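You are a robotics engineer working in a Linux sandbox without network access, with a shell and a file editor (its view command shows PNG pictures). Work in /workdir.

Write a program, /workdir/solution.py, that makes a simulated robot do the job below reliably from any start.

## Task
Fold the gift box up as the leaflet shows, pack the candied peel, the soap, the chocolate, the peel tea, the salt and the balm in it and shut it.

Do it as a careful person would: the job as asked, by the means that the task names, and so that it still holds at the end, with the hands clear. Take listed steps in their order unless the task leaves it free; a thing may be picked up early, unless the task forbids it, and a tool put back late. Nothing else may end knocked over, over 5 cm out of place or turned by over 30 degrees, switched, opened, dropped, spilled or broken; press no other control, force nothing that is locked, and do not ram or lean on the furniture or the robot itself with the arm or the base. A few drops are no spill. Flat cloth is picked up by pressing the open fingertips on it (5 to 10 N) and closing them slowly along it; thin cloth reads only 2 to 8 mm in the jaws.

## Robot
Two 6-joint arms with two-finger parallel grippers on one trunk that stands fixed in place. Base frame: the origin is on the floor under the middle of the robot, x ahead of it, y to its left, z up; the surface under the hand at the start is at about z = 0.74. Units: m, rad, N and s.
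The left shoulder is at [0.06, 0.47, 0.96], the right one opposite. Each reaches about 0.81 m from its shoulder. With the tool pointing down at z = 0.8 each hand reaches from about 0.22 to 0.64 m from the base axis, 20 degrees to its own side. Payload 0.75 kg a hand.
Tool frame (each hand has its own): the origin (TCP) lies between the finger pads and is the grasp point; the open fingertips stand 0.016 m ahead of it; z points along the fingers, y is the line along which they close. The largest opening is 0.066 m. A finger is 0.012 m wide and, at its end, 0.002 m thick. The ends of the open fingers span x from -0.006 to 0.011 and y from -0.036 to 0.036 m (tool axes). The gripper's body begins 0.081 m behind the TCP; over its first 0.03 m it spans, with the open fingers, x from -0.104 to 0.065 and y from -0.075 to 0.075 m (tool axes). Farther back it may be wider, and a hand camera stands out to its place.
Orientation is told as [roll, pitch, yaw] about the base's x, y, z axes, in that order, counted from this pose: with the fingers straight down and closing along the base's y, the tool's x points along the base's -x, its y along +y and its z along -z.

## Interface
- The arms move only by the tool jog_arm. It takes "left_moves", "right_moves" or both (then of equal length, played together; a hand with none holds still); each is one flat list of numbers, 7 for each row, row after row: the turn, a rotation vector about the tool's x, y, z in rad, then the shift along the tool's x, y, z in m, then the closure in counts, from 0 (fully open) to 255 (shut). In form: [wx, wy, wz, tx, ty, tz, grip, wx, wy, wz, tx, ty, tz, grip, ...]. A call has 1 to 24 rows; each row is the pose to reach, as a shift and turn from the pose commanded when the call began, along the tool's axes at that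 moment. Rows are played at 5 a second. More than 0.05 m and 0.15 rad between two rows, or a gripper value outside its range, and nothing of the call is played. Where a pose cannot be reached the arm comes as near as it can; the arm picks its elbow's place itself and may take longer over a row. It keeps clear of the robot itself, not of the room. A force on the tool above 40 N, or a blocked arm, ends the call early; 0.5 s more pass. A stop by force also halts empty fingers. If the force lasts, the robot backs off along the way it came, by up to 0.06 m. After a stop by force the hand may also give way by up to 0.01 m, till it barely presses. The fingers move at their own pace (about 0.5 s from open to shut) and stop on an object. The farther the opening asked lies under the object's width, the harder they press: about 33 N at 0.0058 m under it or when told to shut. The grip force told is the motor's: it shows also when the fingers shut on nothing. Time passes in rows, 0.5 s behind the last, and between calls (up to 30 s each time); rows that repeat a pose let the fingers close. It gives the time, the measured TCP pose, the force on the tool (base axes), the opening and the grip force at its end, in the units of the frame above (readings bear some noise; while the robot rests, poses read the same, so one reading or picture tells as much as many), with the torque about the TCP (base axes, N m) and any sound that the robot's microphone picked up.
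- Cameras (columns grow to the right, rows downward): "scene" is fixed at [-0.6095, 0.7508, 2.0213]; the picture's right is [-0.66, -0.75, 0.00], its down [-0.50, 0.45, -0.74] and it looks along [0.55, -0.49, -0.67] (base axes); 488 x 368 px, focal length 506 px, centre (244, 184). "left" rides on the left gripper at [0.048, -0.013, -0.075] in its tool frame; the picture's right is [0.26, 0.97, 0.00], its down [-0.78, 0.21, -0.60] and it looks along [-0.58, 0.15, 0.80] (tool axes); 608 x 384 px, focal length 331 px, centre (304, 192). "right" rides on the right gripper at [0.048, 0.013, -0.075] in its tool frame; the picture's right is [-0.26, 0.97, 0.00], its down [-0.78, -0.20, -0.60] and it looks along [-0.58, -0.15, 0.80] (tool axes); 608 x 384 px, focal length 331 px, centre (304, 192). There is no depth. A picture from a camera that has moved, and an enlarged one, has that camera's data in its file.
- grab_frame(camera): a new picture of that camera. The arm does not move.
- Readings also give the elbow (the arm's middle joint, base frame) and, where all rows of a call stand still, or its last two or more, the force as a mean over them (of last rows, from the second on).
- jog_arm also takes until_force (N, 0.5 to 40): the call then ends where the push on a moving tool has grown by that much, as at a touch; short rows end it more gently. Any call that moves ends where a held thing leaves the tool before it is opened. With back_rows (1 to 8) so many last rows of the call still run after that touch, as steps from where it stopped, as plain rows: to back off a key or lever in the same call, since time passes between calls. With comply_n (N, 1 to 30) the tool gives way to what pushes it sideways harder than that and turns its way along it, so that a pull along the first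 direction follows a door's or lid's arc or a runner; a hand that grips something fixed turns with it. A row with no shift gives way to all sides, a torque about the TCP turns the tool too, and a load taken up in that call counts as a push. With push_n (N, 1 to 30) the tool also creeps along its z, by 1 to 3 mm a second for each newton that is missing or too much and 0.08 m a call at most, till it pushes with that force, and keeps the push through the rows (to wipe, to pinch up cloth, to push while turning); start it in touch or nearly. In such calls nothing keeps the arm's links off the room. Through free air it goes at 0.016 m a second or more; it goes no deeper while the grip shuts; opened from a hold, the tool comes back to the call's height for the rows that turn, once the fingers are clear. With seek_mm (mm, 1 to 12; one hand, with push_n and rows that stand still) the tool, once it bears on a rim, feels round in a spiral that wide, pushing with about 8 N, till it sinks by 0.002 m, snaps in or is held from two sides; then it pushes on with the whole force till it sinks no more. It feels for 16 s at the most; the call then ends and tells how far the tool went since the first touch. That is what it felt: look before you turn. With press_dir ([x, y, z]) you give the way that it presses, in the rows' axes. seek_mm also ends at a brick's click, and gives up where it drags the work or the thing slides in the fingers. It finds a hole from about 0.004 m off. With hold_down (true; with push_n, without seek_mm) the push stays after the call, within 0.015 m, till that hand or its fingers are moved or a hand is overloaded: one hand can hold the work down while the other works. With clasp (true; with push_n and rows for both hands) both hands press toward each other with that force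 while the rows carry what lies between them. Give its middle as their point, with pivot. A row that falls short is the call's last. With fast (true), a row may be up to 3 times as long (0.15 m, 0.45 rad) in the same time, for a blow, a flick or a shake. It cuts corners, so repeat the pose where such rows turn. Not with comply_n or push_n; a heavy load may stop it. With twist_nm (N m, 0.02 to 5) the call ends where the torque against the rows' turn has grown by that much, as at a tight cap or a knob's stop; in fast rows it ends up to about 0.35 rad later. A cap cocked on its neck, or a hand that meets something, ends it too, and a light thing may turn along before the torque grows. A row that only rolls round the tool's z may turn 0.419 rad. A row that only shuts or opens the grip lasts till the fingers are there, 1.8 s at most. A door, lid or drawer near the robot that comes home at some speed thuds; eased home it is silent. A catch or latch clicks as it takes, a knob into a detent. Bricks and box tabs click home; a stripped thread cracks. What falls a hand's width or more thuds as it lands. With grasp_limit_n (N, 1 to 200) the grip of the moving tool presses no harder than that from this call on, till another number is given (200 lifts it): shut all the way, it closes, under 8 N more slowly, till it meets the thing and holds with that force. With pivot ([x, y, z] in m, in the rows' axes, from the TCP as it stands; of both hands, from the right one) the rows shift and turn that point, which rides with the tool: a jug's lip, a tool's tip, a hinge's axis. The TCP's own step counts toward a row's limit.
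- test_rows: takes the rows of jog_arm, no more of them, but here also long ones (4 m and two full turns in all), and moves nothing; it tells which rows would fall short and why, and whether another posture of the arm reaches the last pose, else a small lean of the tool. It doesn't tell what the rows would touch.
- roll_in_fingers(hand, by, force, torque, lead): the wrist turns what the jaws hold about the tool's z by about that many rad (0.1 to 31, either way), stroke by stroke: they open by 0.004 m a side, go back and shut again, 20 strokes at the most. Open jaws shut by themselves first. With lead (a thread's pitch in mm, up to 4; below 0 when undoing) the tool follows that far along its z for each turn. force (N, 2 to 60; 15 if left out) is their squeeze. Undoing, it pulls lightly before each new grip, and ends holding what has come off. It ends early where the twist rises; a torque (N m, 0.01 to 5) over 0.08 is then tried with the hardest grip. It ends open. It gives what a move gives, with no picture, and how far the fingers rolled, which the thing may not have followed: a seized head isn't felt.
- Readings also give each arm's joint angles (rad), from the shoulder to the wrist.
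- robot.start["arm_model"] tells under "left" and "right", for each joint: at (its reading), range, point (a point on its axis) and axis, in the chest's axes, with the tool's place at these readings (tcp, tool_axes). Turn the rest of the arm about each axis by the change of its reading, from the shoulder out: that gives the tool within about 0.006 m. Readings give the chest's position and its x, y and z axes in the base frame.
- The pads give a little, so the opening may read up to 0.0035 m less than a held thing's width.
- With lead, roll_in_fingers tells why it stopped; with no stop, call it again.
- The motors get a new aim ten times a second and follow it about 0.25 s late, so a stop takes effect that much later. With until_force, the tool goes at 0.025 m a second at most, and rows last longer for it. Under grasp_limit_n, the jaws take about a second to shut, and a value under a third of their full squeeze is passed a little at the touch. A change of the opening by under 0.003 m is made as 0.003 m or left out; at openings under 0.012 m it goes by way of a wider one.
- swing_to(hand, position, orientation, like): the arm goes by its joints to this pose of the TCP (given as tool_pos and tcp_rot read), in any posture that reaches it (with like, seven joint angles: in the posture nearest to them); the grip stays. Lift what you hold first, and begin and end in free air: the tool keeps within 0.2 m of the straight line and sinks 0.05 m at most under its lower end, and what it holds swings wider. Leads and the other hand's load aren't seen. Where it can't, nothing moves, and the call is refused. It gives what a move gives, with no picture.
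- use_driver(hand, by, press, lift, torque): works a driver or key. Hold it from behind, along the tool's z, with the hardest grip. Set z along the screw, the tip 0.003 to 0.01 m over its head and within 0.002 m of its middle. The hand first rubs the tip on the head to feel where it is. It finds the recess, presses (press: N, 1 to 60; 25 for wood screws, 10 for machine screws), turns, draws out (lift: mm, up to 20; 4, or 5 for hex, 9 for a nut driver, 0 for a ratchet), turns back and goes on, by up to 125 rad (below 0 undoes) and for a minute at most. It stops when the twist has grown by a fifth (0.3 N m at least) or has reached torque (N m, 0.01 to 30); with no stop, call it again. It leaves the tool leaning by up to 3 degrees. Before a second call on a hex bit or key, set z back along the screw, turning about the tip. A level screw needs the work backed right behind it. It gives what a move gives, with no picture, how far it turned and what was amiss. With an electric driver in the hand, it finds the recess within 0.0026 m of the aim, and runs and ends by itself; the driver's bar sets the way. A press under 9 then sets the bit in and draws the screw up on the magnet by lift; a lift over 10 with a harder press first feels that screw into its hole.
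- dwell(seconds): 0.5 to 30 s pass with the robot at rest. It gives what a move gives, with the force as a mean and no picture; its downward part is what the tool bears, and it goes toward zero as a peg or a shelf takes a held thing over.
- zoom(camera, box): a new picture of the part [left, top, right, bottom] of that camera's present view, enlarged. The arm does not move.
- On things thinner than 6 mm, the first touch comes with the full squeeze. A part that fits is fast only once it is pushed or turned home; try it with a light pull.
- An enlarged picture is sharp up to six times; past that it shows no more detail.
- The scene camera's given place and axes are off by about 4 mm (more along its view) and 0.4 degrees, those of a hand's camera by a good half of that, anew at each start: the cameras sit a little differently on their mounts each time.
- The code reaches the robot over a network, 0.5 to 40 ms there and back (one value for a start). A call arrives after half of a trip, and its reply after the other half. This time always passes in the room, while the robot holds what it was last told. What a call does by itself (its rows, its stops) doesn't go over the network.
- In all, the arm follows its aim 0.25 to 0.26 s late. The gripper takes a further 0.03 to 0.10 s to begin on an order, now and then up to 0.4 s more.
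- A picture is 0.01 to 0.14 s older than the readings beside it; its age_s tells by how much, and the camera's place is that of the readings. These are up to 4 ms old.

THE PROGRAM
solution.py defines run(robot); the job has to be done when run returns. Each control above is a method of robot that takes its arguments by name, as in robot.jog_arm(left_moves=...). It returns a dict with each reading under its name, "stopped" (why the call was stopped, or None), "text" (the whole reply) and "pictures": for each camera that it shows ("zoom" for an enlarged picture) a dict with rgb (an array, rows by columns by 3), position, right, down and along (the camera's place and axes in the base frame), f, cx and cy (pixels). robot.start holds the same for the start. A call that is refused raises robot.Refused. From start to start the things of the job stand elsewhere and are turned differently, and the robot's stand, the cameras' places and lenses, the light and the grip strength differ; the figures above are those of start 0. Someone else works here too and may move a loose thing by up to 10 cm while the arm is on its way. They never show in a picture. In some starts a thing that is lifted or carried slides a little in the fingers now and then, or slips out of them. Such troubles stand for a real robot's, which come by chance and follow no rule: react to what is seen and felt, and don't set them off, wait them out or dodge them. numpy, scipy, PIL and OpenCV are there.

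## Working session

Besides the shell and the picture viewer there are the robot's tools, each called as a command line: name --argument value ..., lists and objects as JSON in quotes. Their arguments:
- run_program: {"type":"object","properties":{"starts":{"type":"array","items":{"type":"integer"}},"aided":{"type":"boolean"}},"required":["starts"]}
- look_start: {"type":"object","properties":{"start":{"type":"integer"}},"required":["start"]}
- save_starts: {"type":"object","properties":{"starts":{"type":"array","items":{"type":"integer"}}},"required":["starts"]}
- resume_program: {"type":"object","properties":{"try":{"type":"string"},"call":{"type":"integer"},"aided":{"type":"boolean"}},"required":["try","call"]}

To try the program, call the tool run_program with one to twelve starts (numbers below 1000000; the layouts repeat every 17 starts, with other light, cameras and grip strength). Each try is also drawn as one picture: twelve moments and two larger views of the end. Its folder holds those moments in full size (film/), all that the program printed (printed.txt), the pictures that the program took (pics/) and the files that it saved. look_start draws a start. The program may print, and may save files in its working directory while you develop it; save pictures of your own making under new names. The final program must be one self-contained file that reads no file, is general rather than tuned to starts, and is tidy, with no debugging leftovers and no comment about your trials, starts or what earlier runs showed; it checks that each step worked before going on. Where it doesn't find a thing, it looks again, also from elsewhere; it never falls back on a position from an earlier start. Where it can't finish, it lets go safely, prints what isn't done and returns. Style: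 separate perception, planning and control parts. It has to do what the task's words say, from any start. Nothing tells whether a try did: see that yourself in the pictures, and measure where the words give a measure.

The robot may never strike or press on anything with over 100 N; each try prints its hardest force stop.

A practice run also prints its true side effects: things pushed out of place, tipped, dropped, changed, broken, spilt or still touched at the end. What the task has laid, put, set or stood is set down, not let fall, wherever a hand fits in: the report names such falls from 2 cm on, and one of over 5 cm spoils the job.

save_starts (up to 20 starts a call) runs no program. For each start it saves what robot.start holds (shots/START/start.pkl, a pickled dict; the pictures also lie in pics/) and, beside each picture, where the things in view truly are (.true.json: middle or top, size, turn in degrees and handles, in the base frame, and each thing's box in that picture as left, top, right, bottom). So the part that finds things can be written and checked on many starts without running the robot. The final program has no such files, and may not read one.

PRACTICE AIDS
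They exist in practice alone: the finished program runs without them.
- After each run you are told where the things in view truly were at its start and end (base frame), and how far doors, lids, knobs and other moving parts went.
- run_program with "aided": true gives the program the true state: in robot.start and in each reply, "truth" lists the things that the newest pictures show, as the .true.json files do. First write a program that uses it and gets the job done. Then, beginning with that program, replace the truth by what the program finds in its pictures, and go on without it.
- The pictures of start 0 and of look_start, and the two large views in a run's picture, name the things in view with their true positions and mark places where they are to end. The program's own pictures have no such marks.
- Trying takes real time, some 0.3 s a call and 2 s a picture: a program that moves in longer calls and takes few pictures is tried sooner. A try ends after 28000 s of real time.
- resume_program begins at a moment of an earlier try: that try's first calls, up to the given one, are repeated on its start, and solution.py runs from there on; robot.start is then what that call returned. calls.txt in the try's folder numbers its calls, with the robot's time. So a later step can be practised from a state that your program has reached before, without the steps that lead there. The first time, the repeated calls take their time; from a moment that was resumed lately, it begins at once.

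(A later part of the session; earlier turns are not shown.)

```bash
cd /workdir; cat src/d_planning.py
```

```text
# ======================================================================
# Planning: the moves that the job is made of
# ======================================================================

CLEAR = 0.12
LOOKOUTS = {
    "left": [(-0.15, 0.3, 2.1, 0.85, 1.5, -0.1), (0.35, 0.2, 2.0, 0.15, 0.35, -1.65), (0.2, -0.1, 2.6, 1.3, 0.5, -2.1),
             (0.45, 0.65, 1.3, 0.0, 1.35, -2.15), (1.4, 0.55, 1.5, -1.25, 1.0, -2.35),
             (1.55, 0.1, 2.3, -1.65, 1.05, -1.85), (1.2, 0.6, 1.15, -0.1, 1.7, 0.65)],
    "right": [(0.6, 0.2, 2.1, -0.25, 0.4, -0.5), (1.4, 0.45, 1.6, -1.1, 0.75, -2.6), (0.6, 0.9, 0.85, 0.4, 1.6, -1.05),
              (0.1, 0.45, 2.0, 0.95, 1.3, -1.3), (1.4, 0.5, 1.4, -0.55, 1.6, 0.8), (0.3, 0.75, 1.4, 1.1, 1.15, 2.55),
              (0.15, -0.3, 2.6, 1.6, 0.8, 1.5)]}
PARKED = {hand: hand_pose(vec(0.33, -0.36 * MIRROR[hand], 0.97), -UP, vec(0, 1, 0)) for hand in HANDS}


def outward(hand, point):
    """The level direction from that hand's shoulder to a point."""
    return unit((point - SHOULDER[hand]) * [1, 1, 0])


def tries(count, trouble):
    """Counts the attempts at a step, and fails when they are used up."""
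    yield from range(count)
    raise Failed(trouble)


class Moves:
    """What the hands can do with the box, and what is known of it."""

    def __init__(self, body):
        self.body, self.arms = body, body.arms
        self.box = Box(FOLDING_PLACE)
        self.firm = ()

    def note(self, text):
        pass

    # ---- getting about ----

    def move(self, hand, steps, speed=0.15):
        if not self.body.move(speed=speed, **{hand: steps}):
            raise Missed(f"the {hand} hand met something")

    def rise(self, hand, height=CLEAR):
        """Lets go of any push and takes the hand straight up."""
        arm = self.arms[hand]
        here = arm.tool if arm.push.any() else arm.goal
        if here[2, 3] < TABLE + height - 0.005:
            self.move(hand, [Step(here, push=0), shifted(here, UP * (TABLE + height - here[2, 3]))])

    def go_over(self, hand, T, width, height=CLEAR):
        arm = self.arms[hand]
        self.rise(hand, height)
        if arm.adrift:
            self.body.swing(hand, arm.aim)
        if not self.body.travel(hand, arm.joints(shifted(T, UP * max(TABLE + height - T[2, 3], 0))), width):
            raise Missed(f"the {hand} hand met something on its way")

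    def park(self, hand):
        self.go_over(hand, PARKED[hand], None)

    def make_good(self, hand, T, local=TIP, ways=(1, 1, 1), within=0.0012):
        """Moves on by what a point of the hand still lacks of its place in the pose T."""
        arm = self.arms[hand]
        for _ in range(4):
            lack = (apply(T, local) - apply(arm.tool, local)) * ways
            if np.linalg.norm(lack) < within:
                break
            self.move(hand, [shifted(arm.goal, 0.8 * lack * min(1, 0.01 / np.linalg.norm(lack)))], 0.03)

    def stand_off(self):
        """Both hands let go of what they hold or touch, and draw back."""
        for hand, arm in self.arms.items():
            if arm.tool[2, 3] < TABLE + CLEAR + 0.03:
                width = min(arm.width + 0.015, OPEN) if arm.width > 0.0015 else 0.0
                back = shifted(arm.tool, 0.01 * UP - 0.03 * arm.tool[:3, 2])
                self.body.move(0.06, **{hand: [Step(arm.tool, width, 0)] * 4 + [back]})
                self.body.move(**{hand: [shifted(back, UP * max(TABLE + CLEAR - back[2, 3], 0))]})

    @contextmanager
    def attempt(self):
        """Frees the hands where what is tried within goes wrong, so that it can be looked at and tried again."""
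        try:
            yield
        except Missed as why:
            self.note(f"MISSED {why}")
            self.stand_off()

    # ---- looking ----

    def get_bearings(self):
        """Finds the flat blank, and by it how both arms truly stand."""
        for hand in HANDS:
            self.body.swing(hand, self.arms[hand].joints(PARKED[hand]))
        for _ in tries(4, "the flat box was not found"):
            views = []
            for hand in HANDS:
                for joints in LOOKOUTS[hand]:
                    self.body.travel(hand, vec(*joints), OPEN)
                    views.append(self.body.look(hand))
                self.park(hand)
            found = calibrate_on_blank(views)
            if found:
                errors, self.box = found
                for hand in HANDS:
                    self.arms[hand].errors = errors[hand]
                return

    def view_of(self, hand, point, distance=0.28, way=None, slope=66):
        """Looks at a point along the level direction `way`, from as nearly that slope as the arm allows."""
        arm = self.arms[hand]
        way = outward(hand, point) if way is None else unit(way)
        right = np.cross(UP, way)

        def tool(slope):
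            along = leaning(way, 100 - slope)
            place = point - distance * leaning(way, 90 - slope)
            return pose(np.column_stack([right, np.cross(along, right), along]), place) @ inverse(arm.told_mount)

        self.go_over(hand, arm.easiest(tool(s) for s in range(slope, 20, -4)), OPEN)
        return self.body.look(hand)

    def survey(self, hand, x, y, names=(), distance=0.28, **how):
        """Looks at that part of the box, if need be from farther off, and brings what is known of it up to date."""
        for k in tries(3, "the box was lost from sight"):
            view = self.view_of(hand, self.box.point(x + 0.02 * k, y), distance + 0.04 * k, **how)
            box, agreement = follow_box(view, self.box, names, self.firm)
            self.note_fit(view, box, agreement)
            if agreement.share() > (0.75, 0.65, 0.5)[k]:
                self.box = box
                return view

    # ---- holding and shifting the box ----

    def press(self, hand, x, y, force, lean):
        """Presses the shut fingers on a panel that lies flat, and learns by the touch how high they truly are."""
        arm = self.arms[hand]
        T = finger_pose(self.box.point(x, y, CARD / 2), leaning(vec(0, MIRROR[hand], 0), lean), vec(0, 1, 0))
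        self.go_over(hand, T, 0)
        self.move(hand, [shifted(T, 0.012 * UP)])
        self.move(hand, [T, Step(push=-force / 2 * UP), Step(push=-force * UP)], 0.03)
        arm.lift = np.clip(arm.lift + TABLE + CARD - arm.lowest(), -0.005, 0.005)

    def slide(self, place, x=0.0):
        """The left hand presses on the box's floor and slides the box to that place, where it goes on holding it."""
        arm = self.arms["left"]
        self.press("left", x, 0.04, 15, 35)
        shift = vec(*(place[:2] - self.box.place[:2]), 0)
        end = apply(arm.tool, TIP) + shift
        self.move("left", [shifted(arm.goal, shift)], 0.06)
        self.box = self.box.moved(shift)
        for _ in range(5):
            lack = (end - apply(arm.tool, TIP)) * [1, 1, 0]
            if np.linalg.norm(lack) < 0.002:
                break
            self.move("left", [shifted(arm.goal, lack)], 0.04)
        self.move("left", [arm.tool], 0.04)

    def take(self, hand, name, point, along, states, force=15, depth=0.035, width=0.03):
        """Grips a standing panel so that the hand can follow it through those states of the box."""
        arm = self.arms[hand]
        grips = [Grip(name, point, along, side) for side in (1, -1)]
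        grips = [grip for grip in grips if all(arm.at_ease(grip.on(box)) for box in states)]
        if not grips:
            raise Failed(f"the {hand} hand cannot reach the {name}")
        grip = min(grips, key=lambda grip: max(abs(arm.joints(grip.on(box))[5]) for box in states))
        T = pose(grip.on(states[0])[:3, :3], grip.on(self.box)[:3, 3])
        above = shifted(T, -depth * T[:3, 2])
        self.go_over(hand, above, width)
        self.move(hand, [above])
        self.make_good(hand, above, within=0.002)
        self.body.limit_grip(hand, force)
        self.move(hand, [shifted(arm.goal, depth * T[:3, 2])], 0.06)
        self.make_good(hand, T)
        self.move(hand, [Step(width=0)] * 6)
        self.note("  gripped")
        if not 0.0008 < arm.width < 0.008:
            raise Missed(f"the {name} is not in the fingers")
        return grip

    def let_go(self, hand, width=0.026, depth=0.04):
        arm = self.arms[hand]
        self.move(hand, [Step(arm.tool, push=0)] + [Step(width=width)] * 2, 0.05)
        self.move(hand, [shifted(arm.goal, -depth * arm.goal[:3, 2])], 0.08)

    def carry(self, place):
        """The left hand takes the box to that place by its near side."""
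        arm, start = self.arms["left"], self.box.place
        way = [Box(start + t * (place - start), self.box.angles) for t in np.linspace(0, 1, 5)]
        self.take("left", "left side", (-0.129, 0.04, 0), (1, 0), way)
        held = inverse(self.box.frame) @ arm.tool
        self.move("left", [shifted(box.frame @ held, 0.004 * UP) for box in way] + [way[-1].frame @ held], 0.07)
        self.box = way[-1]
        self.make_good("left", self.box.frame @ held, within=0.002)
        self.let_go("left")

    def bring_to(self, place, within=0.012, askew=4):
        """Sees to it that the box stands at that place, square to the robot."""
        for _ in tries(4, "the box could not be put in place"):
            if apart(self.box.place, place) < within and abs(self.box.place[2] - place[2]) < rad(askew):
                return
            with self.attempt():
                self.carry(place)
            self.survey("left", 0, 0.04)

    # ---- folding a panel that lies flat, with one hand ----

    def land(self, hand, T, width, force):
        """Comes down on the pose T from above and presses there."""
        hover = shifted(T, 0.008 * UP)
        self.go_over(hand, T, width)
        self.move(hand, [shifted(T, 0.06 * UP)])
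        self.make_good(hand, shifted(T, 0.06 * UP), within=0.002)
        self.move(hand, [hover], 0.08)
        self.make_good(hand, hover)
        self.move(hand, [shifted(self.arms[hand].goal, -0.008 * UP), Step(push=-force / 2 * UP),
                         Step(push=-force * UP)], 0.03)

    def stroke(self, crease, depth, sway, most, force):
        """One left finger pins the card behind a crease; the other takes the panel's edge up, to `most` degrees."""
        hand, arm = "left", self.arms["left"]
        side = 1 if np.cross(crease.up, crease.out) @ outward(hand, crease.hinge) < 0 else -1
        reach, height = depth * np.cos(rad(crease.fold)), depth * np.sin(rad(max(crease.fold, 0)))
        flat = height < 0.004

        def rolled(point, finger, degrees, gap):
            return finger_pose(point, unit(sway - crease.way(degrees + 90)), side * crease.way(degrees), finger, gap)

        self.body.limit_grip(hand, 8)
        if flat:
            width = min(depth + 0.014, OPEN)
            foot = crease.hinge + (depth + 0.006) * crease.out - CARD / 2 * UP
            self.land(hand, rolled(foot, side, -6, width), width, 3)
            foot = foot - 0.007 * crease.out
            self.move(hand, [shifted(arm.goal, -0.007 * crease.out)], 0.02)
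            self.make_good(hand, rolled(foot, side, -6, width), pad_end(side, width), (1, 1, 0), 0.0015)
            foot = apply(arm.tool, pad_end(side, width)) * [1, 1, 0] + TABLE * UP
            self.move(hand, [Step(rolled(foot, side, -5, width), push=-force * UP)], 0.02)
            level = arm.lowest(side)
            for degrees in np.arange(-3.0, 1.5, 0.35):
                self.move(hand, [rolled(foot, side, degrees, width)], 0.02)
                if arm.lowest(side) > max(level + 0.0003, arm.lowest(-side) - 0.0033):
                    break
            self.note(f"  level {degrees:.1f} rise {(arm.lowest(side) - level) * 1000:.2f}")
            start, back, height = degrees, arm.width - depth, 0.0
        else:
            start, back = -1.0, min(OPEN - 0.005 - reach + FLARE * height, 0.032)
            self.land(hand, rolled(crease.hinge - back * crease.out + CARD / 2 * UP, -side, start, OPEN), OPEN, force)
        pin = apply(arm.tool, pad_end(-side, arm.width)) * [1, 1, 0] + (TABLE + CARD) * UP
        back = back if flat else (crease.hinge - pin) @ crease.out

        def lead(degrees):
            """By how much the panel is ahead of the hand's roll while its edge sticks to the finger."""
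            return np.arcsin(min((height + back * np.sin(rad(degrees))) / depth, 0.93))

        def carried(degrees):
            gap = depth * np.cos(lead(degrees)) + back * np.cos(rad(degrees)) - FLARE * height
            return Step(rolled(pin, -side, degrees, gap), gap - (0.010 if flat else 0.007))

        roll = next((a for a in range(42, 15, -1) if a + np.degrees(lead(a)) <= most), 15)
        self.move(hand, [carried(start)] * 5, 0.02)
        self.note("  touch")
        rolls = np.r_[np.arange(start, 4, 0.5 if flat else 1), np.linspace(4, roll, 26 if flat else 17)]
        self.move(hand, [carried(a) for a in rolls], 0.035)
        fold = roll + np.degrees(lead(roll))
        if lead(roll) > rad(58) and most > 120:
            self.note("  rolled")
            lean = rad(roll) + FLARE
            fold = min(np.degrees(lean + np.arccos(-np.cos(lean) * back / depth)), most)
            gap = (back * np.sin(rad(fold)) + CARD) / np.sin(rad(fold - roll))
            self.body.limit_grip(hand, 16)
            self.move(hand, [Step(rolled(pin, -side, roll, gap), max(gap - 0.006, 0), -(force + 2) * UP)], 0.008)
        self.body.wait(6.0)
        self.note(f"  held {fold:.0f} back {back * 1000:.1f} grip {arm.grip * 1000:.1f}")
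        self.move(hand, [Step(rolled(pin, -side, roll, OPEN), OPEN, -10 * UP)], 0.02)
        self.move(hand, [Step(arm.tool, push=0), shifted(rolled(pin, -side, roll, OPEN), 0.005 * UP),
                         shifted(rolled(pin + 0.004 * crease.out, -side, 15, OPEN), 0.012 * UP)], 0.06)
        return min(rest_after(fold), 90)

    def fold_flat_panel(self, name, at, depth, enough, most, sway=0.0, force=15):
        """Strokes a panel up until it stays folded by `enough` degrees."""
        home = self.box.place
        for _ in tries(10, f"the {name} would not fold"):
            if self.box.fold(name) > enough:
                return
            with self.attempt():
                if apart(self.box.place, home) > 0.035:
                    self.slide(home)
                    self.survey("left", 0, 0.04)
                crease = Crease(self.box, name, at)
                force -= 2
                rest = self.stroke(crease, depth, self.box.way(0, sway), most, force + 2)
                force += 2
                self.box = self.box.folded({name: rad(rest)})
            x, y, _ = self.box.local(Crease(self.box, name, at).hinge)
            self.survey("left", 0.5 * x, y - 0.03, [name])
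            self.note(name)
```

```bash
cd /workdir; cat src/e_job.py
```

```text
# ======================================================================
# Planning: the job, step by step
# ======================================================================

EAR_PLACE = vec(0.368, 0.21, 0.0)
FRONT_PLACE = vec(0.355, 0.04, 0.0)
LID_PLACE = vec(0.415, 0.03, 0.0)
PACKING_PLACE = vec(0.36, -0.02, 0.0)
FRONT = ("front wall", "wall top", "inner wall")
TRAY = {"left side": 89, "right side": 89, "left front ear": 90, "right front ear": 90}
ROLL_COURSE = [(70, 15, 30), (88, 20, 42), (90, 20, 68), (90, 22, 93), (90, 35, 105), (90, 60, 105), (90, 90, 90)]
RIDGE_Y, RIDGE_Z = -0.0765, 0.0595
FORMER_X = 0.067
SLOTS = {False: [(0.056, -0.027), (-0.056, -0.027), (0.0, 0.029)], True: [(0.057, 0.029), (-0.057, 0.029), (0.0, -0.027)]}
SHELF_LOOKOUTS = [(0.38, -0.30), (0.52, -0.28), (0.45, -0.42), (0.60, -0.36), (0.30, -0.40), (0.55, -0.12)]
GRASP_HEIGHT, GRASP_LEAN, GRASP_FORCE = 0.007, 12, 4


def in_radians(degrees):
    return {name: rad(angle) for name, angle in degrees.items()}


def past_leaflet(points):
    """How far the points reach into the room ahead that is left to the leaflet."""
    points = points[abs(points[:, 1]) < 0.23]
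    return np.max(points[:, 0] - 0.595 - 0.3 * (points[:, 2] - TABLE), initial=-1.0)


class Job(Moves):
    """The leaflet's steps, each tried until it is seen to be done."""

    # ---- the sides and their ears ----

    def fold_sides(self):
        shift = vec(0.335, 0.13 - 0.09 * self.box.place[2], 0) - self.box.point(-HALF_X, 0.04)
        allowed = max(past_leaflet(self.box.corners()), 0)
        shift[0] -= max(past_leaflet(self.box.moved(shift).corners()) - allowed, 0)
        with self.attempt():
            self.slide(self.box.moved(shift).place)
        self.survey("left", 0, 0.04)
        self.fold_flat_panel("left side", 0.04, 0.0547, 75, 139)
        self.bring_to(FOLDING_PLACE)
        self.fold_flat_panel("right side", 0.06, 0.0547, 75, 139, sway=-0.15)

    def fold_ear(self, name, end=155):
        """Grips an ear, turns it well past square, holds it there and brings it back to where it rests."""
        wall, (x, y), _, _ = PANELS[name]
        across, along = np.sign(x), np.sign(y)

        def states(*degrees):
            return [self.box.folded({wall: rad(87), name: rad(a)}) for a in np.linspace(*degrees, 8)]

        there, back = states(self.box.fold(name), end), states(end, rest_after(end) - 4)
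        grip = self.take("left", name, (across * 0.131, along * 0.119, 0), (-across, 0), there, 20)
        self.move("left", [grip.on(box) for box in there], 0.05)
        self.make_good("left", grip.on(there[-1]))
        self.body.wait(6.0)
        self.note("  turned")
        self.box = self.box.folded({name: back[-1].angles[name]})
        self.move("left", [grip.on(box) for box in back], 0.05)
        self.let_go("left")

    def fold_ears(self):
        self.bring_to(EAR_PLACE)
        for name, hold in (("left back ear", -0.06), ("right back ear", -0.06), ("right front ear", -0.06),
                           ("left front ear", 0.07)):
            for _ in tries(4, f"the {name} would not fold"):
                with self.attempt():
                    right = self.arms["right"]
                    if not right.push.any() or apart(right.tool[:3, 3], self.box.point(hold, -0.175)) > 0.04:
                        self.park("left")
                        self.press("right", hold, -0.175, 14, 38)
                    self.fold_ear(name)
                self.survey("left", 0, 0, [name])
                self.note(name)
                if self.box.fold(name) > 83:
                    break
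        self.park("right")

    # ---- the front wall ----

    def front(self, wall, top, inner):
        return self.box.folded(in_radians(dict(zip(FRONT, (wall, top, inner)))))

    def raise_front_wall(self):
        """Grips the inner wall and stands the front wall up by it, long enough for its crease to set."""
        wall, roll = self.box.fold("front wall"), self.box.fold("wall top", "inner wall")
        self.box = self.front(wall, roll / 2, roll / 2)
        there = [self.front(a, b, b) for a, b in np.linspace((wall, max(roll, 42) / 2), (92, 6), 9)]
        back = [self.front(a, b, b) for a, b in np.linspace((92, 6), (50, 12), 4)]
        grip = self.take("right", "inner wall", (-0.025, -0.183, 0), (0, 1), there, 20)
        self.move("right", [grip.on(box) for box in there], 0.05)
        self.make_good("right", grip.on(there[-1]))
        self.body.wait(6.0)
        self.note("  raised")
        self.move("right", [grip.on(box) for box in back], 0.05)
        self.box = self.front(47, 9, 21)
        self.let_go("right")

    def former(self, wall, top, inner, off=0.0):
        """One fingertip on the inner wall and the other just clear of the front wall, with the creases so folded."""
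        box, inward = self.front(wall, top, inner), self.box.way(0, 1)
        radius = np.interp(top + inner, (115, 180), (0.028, 0.032))
        clear = np.interp(top + inner, (62, 88, 115, 140), (0.03, 0.02, 0.006, 0))
        tip = Crease(box, "inner wall", FORMER_X).point(inner, radius, CARD / 2 + off)
        span = tip - Crease(box, "front wall", FORMER_X).point(wall, 0.026, CARD / 2 + clear + off)
        lean = np.clip(np.degrees(np.arctan2(span @ UP, span @ inward)), -5, 52)
        gap = min(np.linalg.norm(span), OPEN)
        return Step(hand_pose(tip, leaning(inward, lean), inward, pad_end(1, gap)), gap,
                    np.interp(wall, (50, 90), (0, 2)) * inward)

    def roll_front_wall(self):
        """One finger draws the inner wall over and down while the other comes to bear on the front wall."""
        right = self.arms["right"]
        now = [self.box.fold(name) for name in FRONT]
        stages = [(*now, 0.012), (*now, 0)] + [(*np.maximum(now, stage), 0) for stage in ROLL_COURSE]
        start = self.former(*stages[0])
        self.body.limit_grip("right", 30)
        self.go_over("right", start.tool, OPEN)
        self.move("right", [start])
        self.make_good("right", start.tool, within=0.002)
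        self.note("  ready")
        for first, last in zip(stages, stages[1:]):
            self.move("right", [self.former(*state) for state in np.linspace(first, last, 8)], 0.04)
            self.note(f"  formed {np.round(last[:3])}")
        self.move("right", [Step(width=0, push=-5 * UP)] * 8)
        self.body.wait(3.0)
        self.note("  squeezed")
        if not 0.005 < right.width < 0.016:
            raise Missed("the front wall is not between the fingers")
        self.body.limit_grip("right", 5)
        self.move("right", [Step(right.tool, push=0)] + [Step(width=0.022)] * 3 + [Step(width=0)] * 6)
        self.box = self.front(90, 50, 115).folded(in_radians(TRAY))
        self.note("  eased")

    def press_tabs_home(self):
        """The left fingers press on the wall's top, beside the right ones that hold it folded, till the tabs click."""
        self.survey("left", -0.03, 0.01, distance=0.3, slope=54)
        self.note("  seen")
        T = hand_pose(self.box.point(-0.078, RIDGE_Y, RIDGE_Z), leaning(self.box.way(0, -1), 30), self.box.way(1, 0))
        self.go_over("left", shifted(T, self.box.way(0, 0.06)), 0, 0.11)
        self.move("left", [shifted(T, 0.012 * UP)])
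        self.make_good("left", shifted(T, 0.012 * UP))
        self.move("left", [shifted(self.arms["left"].goal, -0.012 * UP)], 0.02)
        clicks = self.body.clicks
        for force in (6, 12, 18, 24, 29):
            self.move("left", [Step(push=-force * UP)] * 10)
            self.note(f"  push {force}")
        self.body.wait(4.0)
        self.rise("left")
        self.park("left")
        self.let_go("right", 0.03)
        self.box = self.front(90, 79, 101) if self.body.clicks > clicks else self.front(52, 32, 72)

    def fold_front(self):
        self.fold_flat_panel("wall top", 0.0, 0.058, 24, 110)
        for _ in tries(6, "the front wall would not lock"):
            with self.attempt():
                if not self.arms["left"].push.any():
                    self.park("right")
                    self.slide(FRONT_PLACE, 0.03)
                    self.survey("right", 0, -0.1, ["wall top"] if self.box.fold("front wall") < 35 else ())
                    self.note("front held")
                if self.box.fold("front wall") < 35:
                    self.raise_front_wall()
                else:
                    self.roll_front_wall()
                    self.press_tabs_home()
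            self.survey("right", 0, -0.07, ["front wall"])
            self.note("front")
            if self.box.fold("front wall") > 84:
                break
        self.box = self.front(90, 79, 101).folded(in_radians(TRAY))
        self.firm = (*FRONT, *TRAY)
        self.park("right")

    # ---- the back wall and the lid ----

    def crease_lid(self):
        """Creases the lid's wings and its flap while the lid still lies on the table."""
        with self.attempt():
            self.slide(LID_PLACE)
        self.survey("left", 0, 0.15)
        self.fold_flat_panel("left lid wing", 0.016, 0.047, 76, 170, force=13)
        self.fold_flat_panel("right lid wing", 0.016, 0.047, 76, 170, sway=0.2)
        self.fold_flat_panel("lid flap", 0.0, 0.0462, 45, 95)

    def hold_by_ridge(self):
        """The right fingers press on the front wall's top, well out of the lid's way."""
        T = hand_pose(self.box.point(0, RIDGE_Y, RIDGE_Z), leaning(self.box.way(0, 1), 52), self.box.way(0, 1))
        self.go_over("right", T, 0, 0.14)
        self.move("right", [shifted(T, 0.012 * UP)])
        self.make_good("right", shifted(T, 0.012 * UP))
        self.move("right", [shifted(self.arms["right"].goal, -0.012 * UP), Step(push=-6 * UP), Step(push=-12 * UP)], 0.03)

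    def back(self, wall, lid, flap=None):
        return self.box.folded(in_radians({"back wall": wall, "lid": lid} | ({"lid flap": flap} if flap else {})))

    def from_behind(self, point, lean):
        """The left hand's pose with its shut fingertips at that point, pointing toward the box's front."""
        return hand_pose(point, leaning(self.box.way(0, -1), lean), self.box.way(0, 1, -1))

    def behind_lid(self, wall, lid, radius, lean=72):
        return self.from_behind(Crease(self.back(wall, lid), "lid").point(lid, radius, CARD / 2 + 0.002), lean)

    def lift_lid(self):
        """Lifts the lid by its flap, so that it stays far enough off the table for a finger to get under it."""
        there = [self.back(0.3 * a, 0.7 * a) for a in np.linspace(self.box.fold("back wall", "lid"), 46, 6)]
        back = [self.back(0.3 * a, 0.7 * a) for a in np.linspace(46, 18, 4)]
        grip = self.take("left", "lid flap", (0.0, 0.315, 0), (0, -1), there)
        self.move("left", [grip.on(box) for box in there], 0.08)
        self.make_good("left", grip.on(there[-1]), within=0.003)
        self.body.wait(5.0)
        self.note("  lifted")
        self.move("left", [grip.on(box) for box in back], 0.08)
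        self.box = back[-1]
        self.let_go("left")
        self.note("  let go")

    def push_back_wall_up(self):
        """The left fingers get under the lid, work down to its crease and push the back wall upright."""
        scoop = [self.from_behind(self.box.point(0, y, z), lean) for y, z, lean in
                 ((0.315, 0.012, 45), (0.272, 0.012, 45), (0.258, 0.06, 70), (0.215, 0.07, 75), (0.165, 0.06, 72))]
        self.go_over("left", scoop[0], 0, 0.14)
        self.move("left", scoop, 0.07)
        self.note("  under")
        for wall, lid in ((30, 36), (45, 33), (60, 32), (75, 30), (90, 28)):
            T = self.behind_lid(wall, lid, 0.048)
            self.move("left", [T], 0.05)
            self.make_good("left", T, within=0.003)
            self.note(f"  wall {wall} {lid}")
        self.body.wait(6.0)
        self.note("  held")
        self.move("left", [self.behind_lid(70, 22, 0.048), self.behind_lid(45, 12, 0.055)], 0.08)
        self.box = self.back(48, 12)
        self.leave_lid()

    def leave_lid(self):
        """The left hand comes out from under the lid."""
        out = shifted(self.arms["left"].goal, self.box.way(0, 0.08))
        self.move("left", [out, shifted(out, self.box.way(0, 0.02, 0.08))])

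    def raise_back_wall(self):
        self.bring_to(PACKING_PLACE, 0.008, 3)
        for _ in tries(3, "the back wall would not stand up"):
            with self.attempt():
                self.hold_by_ridge()
                self.lift_lid()
                self.push_back_wall_up()
            self.survey("right", 0, 0.03, ["back wall", "lid"], 0.33)
            self.note("back wall")
            if self.box.fold("back wall") > 30:
                return

    # ---- packing ----

    def look_into_box(self):
        """The gifts that lie in the box."""
        view = self.survey("right", 0, 0, distance=0.33)
        gifts = find_gifts(view, self.box.point(0, 0, CARD / 2), 0.11)
        return {name: gift for name, gift in gifts.items()
                if np.all(abs(self.box.local(gift.foot)[:2]) < (HALF_X - 0.015, HALF_Y - 0.015))}

    def look_for_gifts(self, names):
        """Looks over the table until those gifts have been seen, or all of it has."""
        gifts = {}
        for x, y in SHELF_LOOKOUTS:
            view = self.view_of("right", vec(x, y, TABLE), 0.36)
            seen = find_gifts(view, vec(x, y, TABLE), 0.25)
            gifts |= {name: gift for name, gift in seen.items() if name in names}
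            if len(gifts) == len(names):
                break
        return gifts

    def grasp_pose(self, foot, way, lean):
        """The right hand round a gift, leaning toward `way` and closing across it."""
        return hand_pose(foot + GRASP_HEIGHT * UP, leaning(way, lean), np.cross(UP, way))

    def plain_grasp(self, gift):
        """The way to lean for a grasp with which the gift can go into the box, if the arm has room for one."""
        out = outward("right", gift.foot)
        ways = [turn(rad(a) * UP) @ out for a in (0, 30, -30)] if gift.round else [gift.along, -gift.along]
        for way in sorted(ways, key=lambda way: -way @ out):
            T = self.grasp_pose(gift.foot, way, GRASP_LEAN)
            if self.arms["right"].at_ease(T) and past_leaflet(apply(T, np.vstack(hand_hulls(OPEN)))) < 0:
                return way

    def pick(self, gift, way, lean):
        """Checks from close above where the gift lies, grips it and tells the hand's pose against its foot."""
        arm = self.arms["right"]
        T = self.grasp_pose(gift.foot, way, lean)
        hover = shifted(T, -0.07 * T[:3, 2])
        self.go_over("right", hover, OPEN)
        self.move("right", [hover])
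        seen = find_gifts(self.body.look("right"), gift.foot, 0.04).get(gift.name)
        self.note_gift(gift, seen)
        if not seen or apart(seen.foot, gift.foot) > 0.02:
            raise Missed(f"the {gift.name} is no longer where it was")
        if not gift.round:
            way = max((s * a for a in (seen.along, np.cross(UP, seen.along)) for s in (1, -1)), key=lambda a: a @ way)
        T = self.grasp_pose(seen.foot, way, lean)
        self.body.limit_grip("right", GRASP_FORCE)
        self.move("right", [shifted(T, 0.022 * UP)], 0.1)
        self.make_good("right", shifted(T, 0.022 * UP))
        self.move("right", [shifted(arm.goal, -0.022 * UP)], 0.05)
        self.make_good("right", T)
        self.move("right", [Step(width=0)] * 9)
        self.note("  picked")
        if not gift.kind.width - 0.005 < arm.width < gift.kind.length + 0.003:
            raise Missed(f"the {gift.name} is not in the fingers")
        return apply(arm.tool, TIP)[2] - TABLE

    def set_down(self, foot, way, lean, height, over):
        """Carries the held gift at the height `over`, sets it down and lets it go."""
        arm, width = self.arms["right"], self.arms["right"].width
        T = shifted(self.grasp_pose(foot, way, lean), (height - GRASP_HEIGHT) * UP)
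        self.go_over("right", T, None, over)
        if abs(arm.width - width) > 0.004:
            raise Missed("the gift slipped out of the fingers")
        self.move("right", [shifted(T, 0.022 * UP)], 0.08)
        self.make_good("right", shifted(T, 0.022 * UP))
        self.move("right", [shifted(arm.goal, -0.0225 * UP)], 0.04)
        self.make_good("right", shifted(T, -0.0005 * UP), ways=(0, 0, 1))
        self.note("  down")
        self.move("right", [Step(width=min(width + 0.007, OPEN))] * 5)
        self.move("right", [shifted(arm.goal, 0.02 * UP)], 0.05)

    def fetch(self, gift, others):
        """Brings a gift that lies far out to a free spot nearer by."""
        arm, out = self.arms["right"], outward("right", gift.foot)
        ways = [s * a for a in (gift.along, np.cross(UP, gift.along)) for s in (1, -1)]
        way = out if gift.round else max(ways, key=lambda way: way @ out)
        spots = [vec(x, y, TABLE) for x in np.arange(0.34, 0.51, 0.02) for y in np.arange(-0.42, -0.21, 0.02)]
        for lean in (28, 34, 40):
            for spot in sorted(spots, key=lambda spot: apart(spot, gift.foot)):
                if (all(apart(spot, other.foot) > 0.085 for other in others) and apart(spot, gift.foot) > 0.05
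                        and all(arm.at_ease(self.grasp_pose(foot, way, lean)) for foot in (gift.foot, spot))):
                    self.set_down(spot, way, lean, self.pick(gift, way, lean), 0.05)
                    return gift._replace(foot=spot)
        raise Failed(f"the {gift.name} is out of reach")

    def pack(self):
        self.park("left")
        loose = {}
        for _ in tries(16, "not all gifts could be packed"):
            packed = self.look_into_box()
            self.note(f"packed {[(n[:4], np.round(self.box.local(g.foot)[:2] * 1000).tolist()) for n, g in packed.items()]}")
            names = [name for name in GIFTS if name not in packed]
            if not names:
                return
            if not any(name in loose for name in names):
                loose = self.look_for_gifts(names)
            if not loose:
                continue
            gift = min((loose[name] for name in names if name in loose), key=lambda g: apart(g.foot, SHOULDER["right"]))
            others, loose = {name: other for name, other in loose.items() if name != gift.name}, {}
            with self.attempt():
                if self.plain_grasp(gift) is None:
                    gift = self.fetch(gift, others.values())
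                slots = [self.box.point(x, y, CARD / 2) for x, y in SLOTS[gift.round]]
                slot = max(slots, key=lambda slot: min([0.04] + [apart(slot, g.foot) for g in packed.values()]))
                height = self.pick(gift, self.plain_grasp(gift), GRASP_LEAN)
                self.set_down(slot, self.box.way(1, 0), GRASP_LEAN, height, 0.095)
                loose = others
```

```bash
cd /workdir; cat src/b_perception.py
```

```text
# ======================================================================
# Perception
# ======================================================================

def camera_pose(picture):
    u, _, v = np.linalg.svd(np.column_stack([picture["right"], picture["down"], picture["along"]]))
    return pose(u @ v, picture["position"])


def sample(image, uv):
    grid = uv.reshape(-1, 1, 2) if uv.ndim == 2 else uv
    grid = grid.astype(np.float32)
    return cv2.remap(image, grid[..., 0], grid[..., 1], cv2.INTER_LINEAR).reshape(uv.shape[:-1] + image.shape[2:])


def in_front(points, near=0.01):
    """The part of a polygon (camera frame) that lies before the camera."""
    kept = []
    for a, b in zip(points, np.roll(points, -1, 0)):
        if a[2] >= near:
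            kept.append(a)
        if (a[2] >= near) != (b[2] >= near):
            kept.append(a + (b - a) * (near - a[2]) / (b[2] - a[2]))
    return np.array(kept)


class View:
    """A picture from a hand's camera, with the arm's state at that time."""

    def __init__(self, picture, hand, told_mount, width, errors):
        self.rgb, self.f = picture["rgb"], picture["f"]
        self.centre = vec(picture["cx"] - 0.5, picture["cy"] - 0.5)
        self.shape = self.rgb.shape[:2]
        self.hand, self.told_mount, self.width = hand, told_mount, width
        self.read = camera_pose(picture) @ inverse(told_mount)
        self.q = joints_for(hand, self.read)
        self.camera = self.camera_by(errors)
        soft = cv2.GaussianBlur(self.rgb.astype(np.float32), (0, 0), 0.7)
        self.warmth = soft[..., 0] - soft[..., 2]
        tint = np.log(soft[..., 0] + 12) - np.log(soft[..., 2] + 12)
        self.tint = tint
        self.hidden = np.zeros(self.shape, np.float32)
        for hull in finger_hulls(width):
            self.hide(apply(inverse(errors.mount(told_mount)), hull), 8 if errors.values.any() else 20)

    @property
    def evidence(self):
        """+1 where card is seen, -1 where something else is, 0 where the robot hides it."""
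        return (np.where(self.tint > 0.25, 1, -1) * (1 - self.hidden)).astype(np.float32)

    def camera_by(self, errors):
        return errors.tool(self.q, self.read) @ errors.mount(self.told_mount)

    def pixels(self, Q):
        """Pixels of points given in the camera's frame."""
        return self.centre + self.f * Q[..., :2] / np.maximum(Q[..., 2:], 1e-3)

    def project(self, P):
        return self.pixels(apply(inverse(self.camera), P))

    def on_plane(self, uv, z):
        rays = np.concatenate([(uv - self.centre) / self.f, np.ones(uv.shape[:-1] + (1,))], -1) @ self.camera[:3, :3].T
        return self.camera[:3, 3] + rays * ((z - self.camera[2, 3]) / np.minimum(rays[..., 2:], -1e-3))

    def hide(self, Q, margin, near=0.006):
        """Marks what the convex body with the corners Q (camera frame) covers."""
        front, back = Q[Q[:, 2] >= near], Q[Q[:, 2] < near]
        if len(front) == 0:
            return
        if len(back):
            t = (near - front[:, None, 2]) / (back[None, :, 2] - front[:, None, 2])
            front = np.vstack([front, (front[:, None] + t[..., None] * (back[None] - front[:, None])).reshape(-1, 3)])
        hull = cv2.convexHull(np.clip(self.pixels(front), -2e4, 2e4).astype(np.int32))
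        cv2.fillConvexPoly(self.hidden, hull, 1.0)
        cv2.polylines(self.hidden, [hull], True, 1.0, 2 * margin)

    def card_edges(self, uv, outward, reach, hidden=None):
        """How far along `outward` the card ends, near each pixel uv, and where such an end was found."""
        k = 3
        steps = np.arange(-reach - k, reach + k + 1.0)
        line = uv[:, None] + steps[None, :, None] * outward[:, None]
        warmth, tint = sample(self.warmth, line), sample(self.tint, line)
        lost = sample(1 - (self.hidden if hidden is None else hidden), line) < 0.99

        def at(offset):
            return slice(k + offset, len(steps) - k + offset)

        drop = warmth[:, at(-1)] - warmth[:, at(1)] + 0.5 * (warmth[:, at(-2)] - warmth[:, at(2)])
        fits = (tint[:, at(-3)] > 0.2) & (tint[:, at(-3)] - tint[:, at(3)] > 0.15) & ~lost[:, at(-3)] & ~lost[:, at(3)]
        score = np.where(fits, drop, 0) * np.exp(-0.5 * (steps[at(0)] / (0.9 * reach)) ** 2)
        i, j = np.arange(len(uv)), np.clip(score.argmax(1), 1, score.shape[1] - 2)
        a, b, c = drop[i, j - 1], drop[i, j], drop[i, j + 1]
        offset = steps[at(0)][j] + np.clip(0.5 * (a - c) / np.minimum(a - 2 * b + c, -1e-3), -1, 1)
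        visible = ~lost[:, len(steps) // 2]
        return offset, (score[i, j] > 8) & visible, visible


def _rim_points(step=0.004):
    rows = []
    for index, name in enumerate(NAMES):
        for a, b in zip(OUTLINES[name], np.roll(OUTLINES[name], -1, 0)):
            n = int(np.linalg.norm(b - a) / step)
            rows += [[index, *(a + (k + 0.5) / n * (b - a)), *unit(b - a)] for k in range(n)]
    rows = np.array(rows)
    return rows[:, 0].astype(int), rows[:, 1:4], rows[:, 4:]


def _carried_by(name):
    return [] if name is None else [name] + _carried_by(PANELS[name][0])


RIM_PANEL, RIM_POINT, RIM_WAY = _rim_points()
MOVES = np.array([[crease in _carried_by(name) for crease in NAMES] for name in NAMES])


def box_mask(view, box, camera=None):
    to_camera = inverse(view.camera if camera is None else camera)
    mask = np.zeros(view.shape, np.uint8)
    for name, frame in box.frames().items():
        Q = in_front(apply(to_camera @ frame, OUTLINES[name]))
        if len(Q) > 2:
            cv2.fillPoly(mask, [np.round(np.clip(view.pixels(Q), -3e4, 3e4) * 16).astype(np.int32)], 1, 8, 4)
    return mask.astype(np.float32)


def silhouette(view, box, camera):
    """Points on the box's outline as seen: their panels, places (camera frame) and outward ways (picture)."""
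    frames = box.frames()
    T = np.array([inverse(camera) @ frames[name] for name in NAMES])[RIM_PANEL]
    Q = np.einsum("nij,nj->ni", T[:, :3, :3], RIM_POINT) + T[:, :3, 3]
    uv = view.pixels(Q)
    along = view.pixels(Q + 1e-3 * np.einsum("nij,nj->ni", T[:, :3, :3], RIM_WAY)) - uv
    outward = along[:, ::-1] * [1, -1] / (np.linalg.norm(along, axis=1, keepdims=True) + 1e-9)
    mask = box_mask(view, box, camera)
    step = sample(mask, uv - 3 * outward) - sample(mask, uv + 3 * outward)
    outward *= np.sign(step)[:, None]
    keep = ((abs(step) > 0.8) & (Q[:, 2] > 0.03) & (sample(mask, uv + 6 * outward) < 0.2)
            & np.all((uv > 5) & (uv < vec(*view.shape[::-1]) - 6), axis=1))
    face = T[:, :3, 2]
    Q = Q + face * np.sign(((view.pixels(Q + 1e-3 * face) - uv) * outward).sum(1))[:, None] * CARD / 2
    return RIM_PANEL[keep], Q[keep], outward[keep]


def pixel_rates(view, Q, outward):
    """Pixels moved outward for each metre that the points Q move (camera frame)."""
    return np.column_stack([outward, -(outward * Q[:, :2]).sum(1) / Q[:, 2]]) * view.f / Q[:, 2:]


def robust_step(J, offsets, prior, pull, reach):
    """Least squares that lets go of strays; gives the step, its information and the residuals."""
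    x = np.zeros(J.shape[1])
    for scale in (1.0, 0.5, 0.25, 0.25, 0.25, 0.25):
        weight = 1 / (1 + ((offsets - J @ x) / (scale * reach)) ** 2) / (reach / 3) ** 2
        information = (J * weight[:, None]).T @ J
        x = np.linalg.solve(information + prior, (J * weight[:, None]).T @ offsets + prior @ pull)
    return x, information, offsets - J @ x


def fit_camera(view, box, camera, reaches=(40, 40, 30, 20, 14, 10, 6, 4, 3, 3)):
    """The camera's pose by the box's outline, its information, and the share of the outline that agrees."""
    prior = np.diag([1 / 0.02 ** 2] * 3 + [1 / 0.004 ** 2] * 3)
    for reach in reaches:
        _, Q, outward = silhouette(view, box, camera)
        if len(Q) < 20:
            return None
        offsets, found, visible = view.card_edges(view.pixels(Q), outward, reach)
        if found.sum() < 20:
            return None
        rates = pixel_rates(view, Q[found], outward[found])
        J = -np.hstack([np.cross(Q[found], rates), rates])
        x, information, rest = robust_step(J, offsets[found], prior, np.zeros(6), reach)
        camera = camera @ twist(x)
    return camera, information, (abs(rest) < 1).sum() / max(visible.sum(), 60)


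def fit_box(views, box, doubt, slack=0.01, reaches=(30, 20, 14, 10, 6, 4, 3, 3)):
    """The box as the views show it, and the share of each panel's outline that agrees.

    `doubt` tells for some creases by how many degrees they may be off; `slack` does so for the place, in m.
    """
    spread = np.r_[slack, slack, slack * 6, [rad(doubt.get(name, 0.5)) for name in NAMES[1:]],
                   np.tile([0.002] * 3 + [0.0006] * 3, len(views))]
    first = np.r_[box.place, list(box.angles.values()), np.zeros(6 * len(views))]
    x, n = first.copy(), 2 + len(NAMES)
    for reach in reaches:
        creases = [Crease(box, name) for name in NAMES[1:]]
        blocks, offsets, panels, shown = [], [], [], []
        for k, view in enumerate(views):
            camera = view.camera @ twist(x[n + 6 * k:n + 6 * k + 6])
            panel, Q, outward = silhouette(view, box, camera)
            if len(Q) == 0:
                continue
            offset, found, visible = view.card_edges(view.pixels(Q), outward, reach)
            shown.append(panel[visible])
            panel, Q = panel[found], Q[found]
            rates = pixel_rates(view, Q, outward[found])
            P, ways = apply(camera, Q), rates @ camera[:3, :3].T
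            J = np.zeros((len(Q), len(x)))
            J[:, :2] = ways[:, :2]
            J[:, 2] = (np.cross(UP, P - box.point(0, 0)) * ways).sum(1)
            for c, crease in enumerate(creases):
                J[:, 3 + c] = (np.cross(crease.axis, P - crease.hinge) * ways).sum(1) * MOVES[panel, c + 1]
            J[:, n + 6 * k:n + 6 * k + 6] = -np.hstack([np.cross(Q, rates), rates])
            blocks.append(J), offsets.append(offset[found]), panels.append(panel)
        if sum(map(len, blocks)) < 20:
            return box, Agreement(np.zeros(0, int), np.zeros(0, int))
        step, _, rest = robust_step(np.vstack(blocks), np.concatenate(offsets), np.diag(4 / spread ** 2), first - x,
                                    reach)
        x += step
        box = Box(x[:3], dict(zip(NAMES[1:], x[3:n])))
    return box, Agreement(np.concatenate(shown), np.concatenate(panels)[abs(rest) < 1.5])


class Agreement:
    """For each panel, how many points of its outline should be seen, and how many were."""

    def __init__(self, shown, found):
        self.shown, self.found = (np.bincount(panels, minlength=len(NAMES)) for panels in (shown, found))

    def share(self, *names):
        picks = [NAMES.index(name) for name in names or NAMES]
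        return self.found[picks].sum() / max(self.shown[picks].sum(), 10 if names else 40)


def search_box(view, box, count=5):
    """Likely places of the box, anywhere near: its shadow from the camera is matched with the card seen."""
    cell, low, half, found = 0.005, vec(-0.2, -0.6), 76, []
    grid = low + cell * np.stack(np.mgrid[:250, :260], -1)
    Q = apply(inverse(view.camera), np.concatenate([grid, np.full(grid.shape[:2] + (1,), TABLE)], -1))
    evidence = sample(view.evidence, view.pixels(Q)) * (Q[..., 2] > 0.02)
    eye = view.camera[:3, 3]
    for yaw in np.arange(-np.pi, np.pi, rad(5)):
        shape = np.zeros((2 * half + 1,) * 2, np.float32)
        for name, frame in Box([*box.place[:2], yaw], box.angles).frames().items():
            P = apply(frame, OUTLINES[name])
            P = eye + (P - eye) * (eye[2] - TABLE) / np.maximum(eye[2] - P[:, 2:], 0.03)
            corners = (P[:, :2] - box.place[:2])[:, ::-1] / cell + half
            cv2.fillPoly(shape, [np.round(corners * 16).astype(np.int32)], 1.0, 8, 4)
        score = cv2.matchTemplate(evidence, shape, cv2.TM_CCORR)
        at = np.unravel_index(score.argmax(), score.shape)
        found.append((score.max(), Box([*(low + cell * (np.array(at) + half)), yaw], box.angles)))
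    return [box for _, box in sorted(found, key=lambda item: -item[0])[:count]]


def search_fold(view, box, name, degrees):
    """The box with that crease at the one of these angles that covers the card seen best."""
    evidence = view.evidence
    return max((box.folded({name: rad(a)}) for a in degrees), key=lambda box: (box_mask(view, box) * evidence).sum())


def follow_box(view, box, names=(), firm=()):
    """The box as it is now, given how it was thought to be, the creases last worked on and those that cannot move."""
    doubt = {crease: 4 for crease, angle in box.angles.items() if angle > rad(8)} | dict.fromkeys(firm, 0.01)

    def fitted(box, slack):
        if not names:
            return fit_box([view], box, doubt, slack)
        box = fit_box([view], box, doubt | dict.fromkeys(names, 15), slack, (30, 20, 12, 6))[0]
        guesses = [box]
        for name in names:
            guesses.append(search_fold(view, guesses[-1], name, range(0, 125, 3)))
        fits = [fit_box([view], guess, doubt | dict.fromkeys(names, 10), 0.004, (12, 8, 6, 4, 3, 3))
                for guess in (guesses[0], guesses[-1])]
        return max(fits, key=lambda fit: fit[1].found.sum() - 0.5 * fit[1].shown.sum())

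    fits = [fitted(box, 0.01)]
    if fits[0][1].share() < 0.85:
        fits += [fitted(guess, 0.015) for guess in search_box(view, box)]
    return max(fits, key=lambda fit: fit[1].share())


def find_gifts(view, middle, half):
    """The gifts within `half` of a point, standing at its height, by their names."""
    cell, top = 0.001, middle[2] + GIFT_HEIGHT
    steps = np.arange(-half - 0.04, half + 0.04, cell)
    points = np.stack(np.broadcast_arrays(middle[0] + steps[None], middle[1] + steps[:, None], top), -1)
    uv = view.project(points)
    rgb, seen = sample(view.rgb.astype(np.float32), uv), sample(1 - view.hidden, uv) > 0.99
    white = cv2.GaussianBlur(rgb.min(2) * seen, (0, 0), 0.7)
    white = cv2.morphologyEx(white, cv2.MORPH_CLOSE, cv2.getStructuringElement(cv2.MORPH_ELLIPSE, (7, 7)))
    brightest = cv2.dilate(white, np.ones((21, 21), np.uint8))
    bands = [(white > share * brightest).astype(np.uint8) for share in (0.6, 0.7, 0.8, 0.9)]
    found = []
    for outline in (o for band in bands for o in cv2.findContours(band, cv2.RETR_LIST, cv2.CHAIN_APPROX_NONE)[0]):
        m = cv2.moments(cv2.convexHull(outline))
        if not 550 < m["m00"] < 1300:
            continue
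        centre = vec(m["m10"], m["m01"]) / m["m00"]
        along = np.linalg.eigh([[m["mu20"], m["mu11"]], [m["mu11"], m["mu02"]]])[1][:, 1]
        axes = np.array([along, [-along[1], along[0]]])
        length, width = np.ptp((outline[:, 0] - centre) @ axes.T, axis=0) + 1

        def colour(xs, ys):
            return sample(rgb, centre + np.array([(x, y) for x in xs for y in ys], float) @ axes)

        paper = np.percentile(colour(range(-18, 19, 3), range(-7, 8, 2)), 75, axis=0) + 1
        flanks = [np.median(colour((-13, -11, -9, -7, 7, 9, 11, 13), side * vec(13, 14.5, 16)), axis=0) / paper
                  for side in (1, -1)]
        hues, tints, shades = cv2.cvtColor(np.float32([flanks]), cv2.COLOR_RGB2HSV)[0].T
        if tints.min() < 0.2 or not 14 < width < 26:
            continue
        for name, kind in GIFTS.items():
            misfit = np.r_[np.degrees(wrap(rad(hues - kind.hue))) / (15 if kind.hue < 90 else 30),
                           (shades - kind.shade) / 0.25, (length * cell - kind.length) / 0.003]
            foot = middle + [*(steps[0] + centre * cell), 0]
            found.append((misfit @ misfit, Gift(name, foot, vec(*along, 0))))
    gifts = {}
    for misfit, gift in sorted(found, key=lambda item: item[0]):
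        if misfit < 9 and gift.name not in gifts and all(apart(gift.foot, g.foot) > 0.02 for g in gifts.values()):
            gifts[gift.name] = gift
    return gifts


def finger_edges():
    """Points and ways along the fingers' outline as their own camera sees it, and a point within."""
    y, rows = OPEN / 2, []
    lines = (((0.0008, y, 0.016), (0.0074, y, 0.016), 8),
             ((-0.0014, y + 0.0002, 0.014), (-0.0149, y + 0.0038, -0.024), 16),
             ((0.0095, y + 0.0041, 0.013), (0.0152, y + 0.015, -0.014), 16))
    for side in (vec(1, 1, 1), vec(1, -1, 1)):
        for a, b, n in lines:
            a, b = side * a, side * b
            rows += [[a + t * (b - a), unit(b - a), side * (0.002, y + 0.004, -0.002)] for t in np.linspace(0, 1, n)]
    return np.moveaxis(np.array(rows), 1, 0)


def find_fingertips(views):
    """Where the middle between the open fingertips lies in the camera's frame, from views over the card."""
    to_camera = inverse(views[0].told_mount)
    points, ways, within = finger_edges()
    shift, nothing = np.zeros(3), np.zeros(views[0].shape, np.float32)
    for reach in (30, 30, 18, 10, 5, 3, 3):
        Q = apply(to_camera, points) + shift
        uv = views[0].pixels(Q)
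        along = views[0].pixels(Q + 1e-3 * ways @ to_camera[:3, :3].T) - uv
        inward = along[:, ::-1] * [1, -1] / np.linalg.norm(along, axis=1, keepdims=True)
        inward *= np.sign(((views[0].pixels(apply(to_camera, within) + shift) - uv) * inward).sum(1))[:, None]
        seen = [view.card_edges(uv, inward, reach, nothing) for view in views]
        J = np.vstack([pixel_rates(views[0], Q, inward)[found] for _, found, _ in seen])
        offsets = np.concatenate([offsets[found] for offsets, found, _ in seen])
        x, information, _ = robust_step(J, offsets, np.eye(3) / 0.003 ** 2, -shift, reach)
        shift += x
    return apply(to_camera, TIP) + shift, information


def whitener(information, noise):
    """Weights for a measurement with that information and some further, independent noise."""
    n = len(information)
    covariance = np.linalg.inv(information + 1e-3 * np.eye(n)) + np.diag(np.square(noise))
    return np.linalg.cholesky(np.linalg.inv(covariance)).T


def calibrate(sightings, fingertips):
    """The errors of both arms and the blank's place that best explain all sightings, and each one's misfit.

    A sighting is (view, camera pose in the blank's frame, its information, the blank's rough place).
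    """
    n = len(ArmErrors.SPREAD)
    weights = [whitener(information / 4, [0.0015] * 3 + [0.0004] * 3) for _, _, information, _ in sightings]
    tip_weights = {hand: whitener(information / 4, [0.0002] * 3) for hand, (_, information) in fingertips.items()}
    mounts = {view.hand: view.told_mount for view, *_ in sightings}

    def unpack(x):
        return {hand: ArmErrors(hand, x[k * n:(k + 1) * n]) for k, hand in enumerate(HANDS)}, x[2 * n:]

    def misfit(x):
        errors, place = unpack(x)
        rows = [x[:2 * n] / np.tile(ArmErrors.SPREAD, 2)]
        for hand, (tip, _) in fingertips.items():
            rows.append(tip_weights[hand] @ (apply(inverse(errors[hand].mount(mounts[hand])), TIP) - tip))
        for (view, camera, _, _), weight in zip(sightings, weights):
            seen = Box(place).frame @ camera
            rows.append(weight @ twist_of(inverse(seen) @ view.camera_by(errors[view.hand])))
        return np.concatenate(rows)

    x = np.r_[np.zeros(2 * n), np.median([place for *_, place in sightings], axis=0)]
    x = least_squares(misfit, x, x_scale=0.01, max_nfev=15).x
    x = least_squares(misfit, x, x_scale=0.01, loss="soft_l1", f_scale=2.0, max_nfev=15).x
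    rest = np.sqrt((misfit(x)[-6 * len(sightings):].reshape(-1, 6) ** 2).mean(1))
    return (*unpack(x), rest)


def calibrate_on_blank(views):
    """The arms' errors and the flat blank's place from views of it, or None where they don't agree."""
    def sighting(view, guesses, camera):
        fits = [(fit_camera(view, box, camera), box) for box in guesses]
        fits = [(fit, box) for fit, box in fits if fit and fit[2] > 0.8]
        if fits:
            (camera, information, _), box = max(fits, key=lambda item: item[0][2])
            return view, inverse(box.frame) @ camera, information, box.place

    fingertips = {hand: find_fingertips([view for view in views if view.hand == hand]) for hand in HANDS}
    sightings = [sighting(view, search_box(view, Box(FOLDING_PLACE), 4), view.camera) for view in views]
    for _ in range(2):
        sightings = [found for found in sightings if found]
        if min(sum(found[0].hand == hand for found in sightings) for hand in HANDS) < 3:
            return None
        errors, place, rest = calibrate(sightings, fingertips)
        sightings = [sighting(view, [Box(place)], view.camera_by(errors[view.hand])) for view in views]
    good = [sum(found is not None and found[0].hand == hand for found in sightings) for hand in HANDS]
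    return (errors, Box(place)) if rest.max() < 2.5 and min(good) >= 6 else None
```

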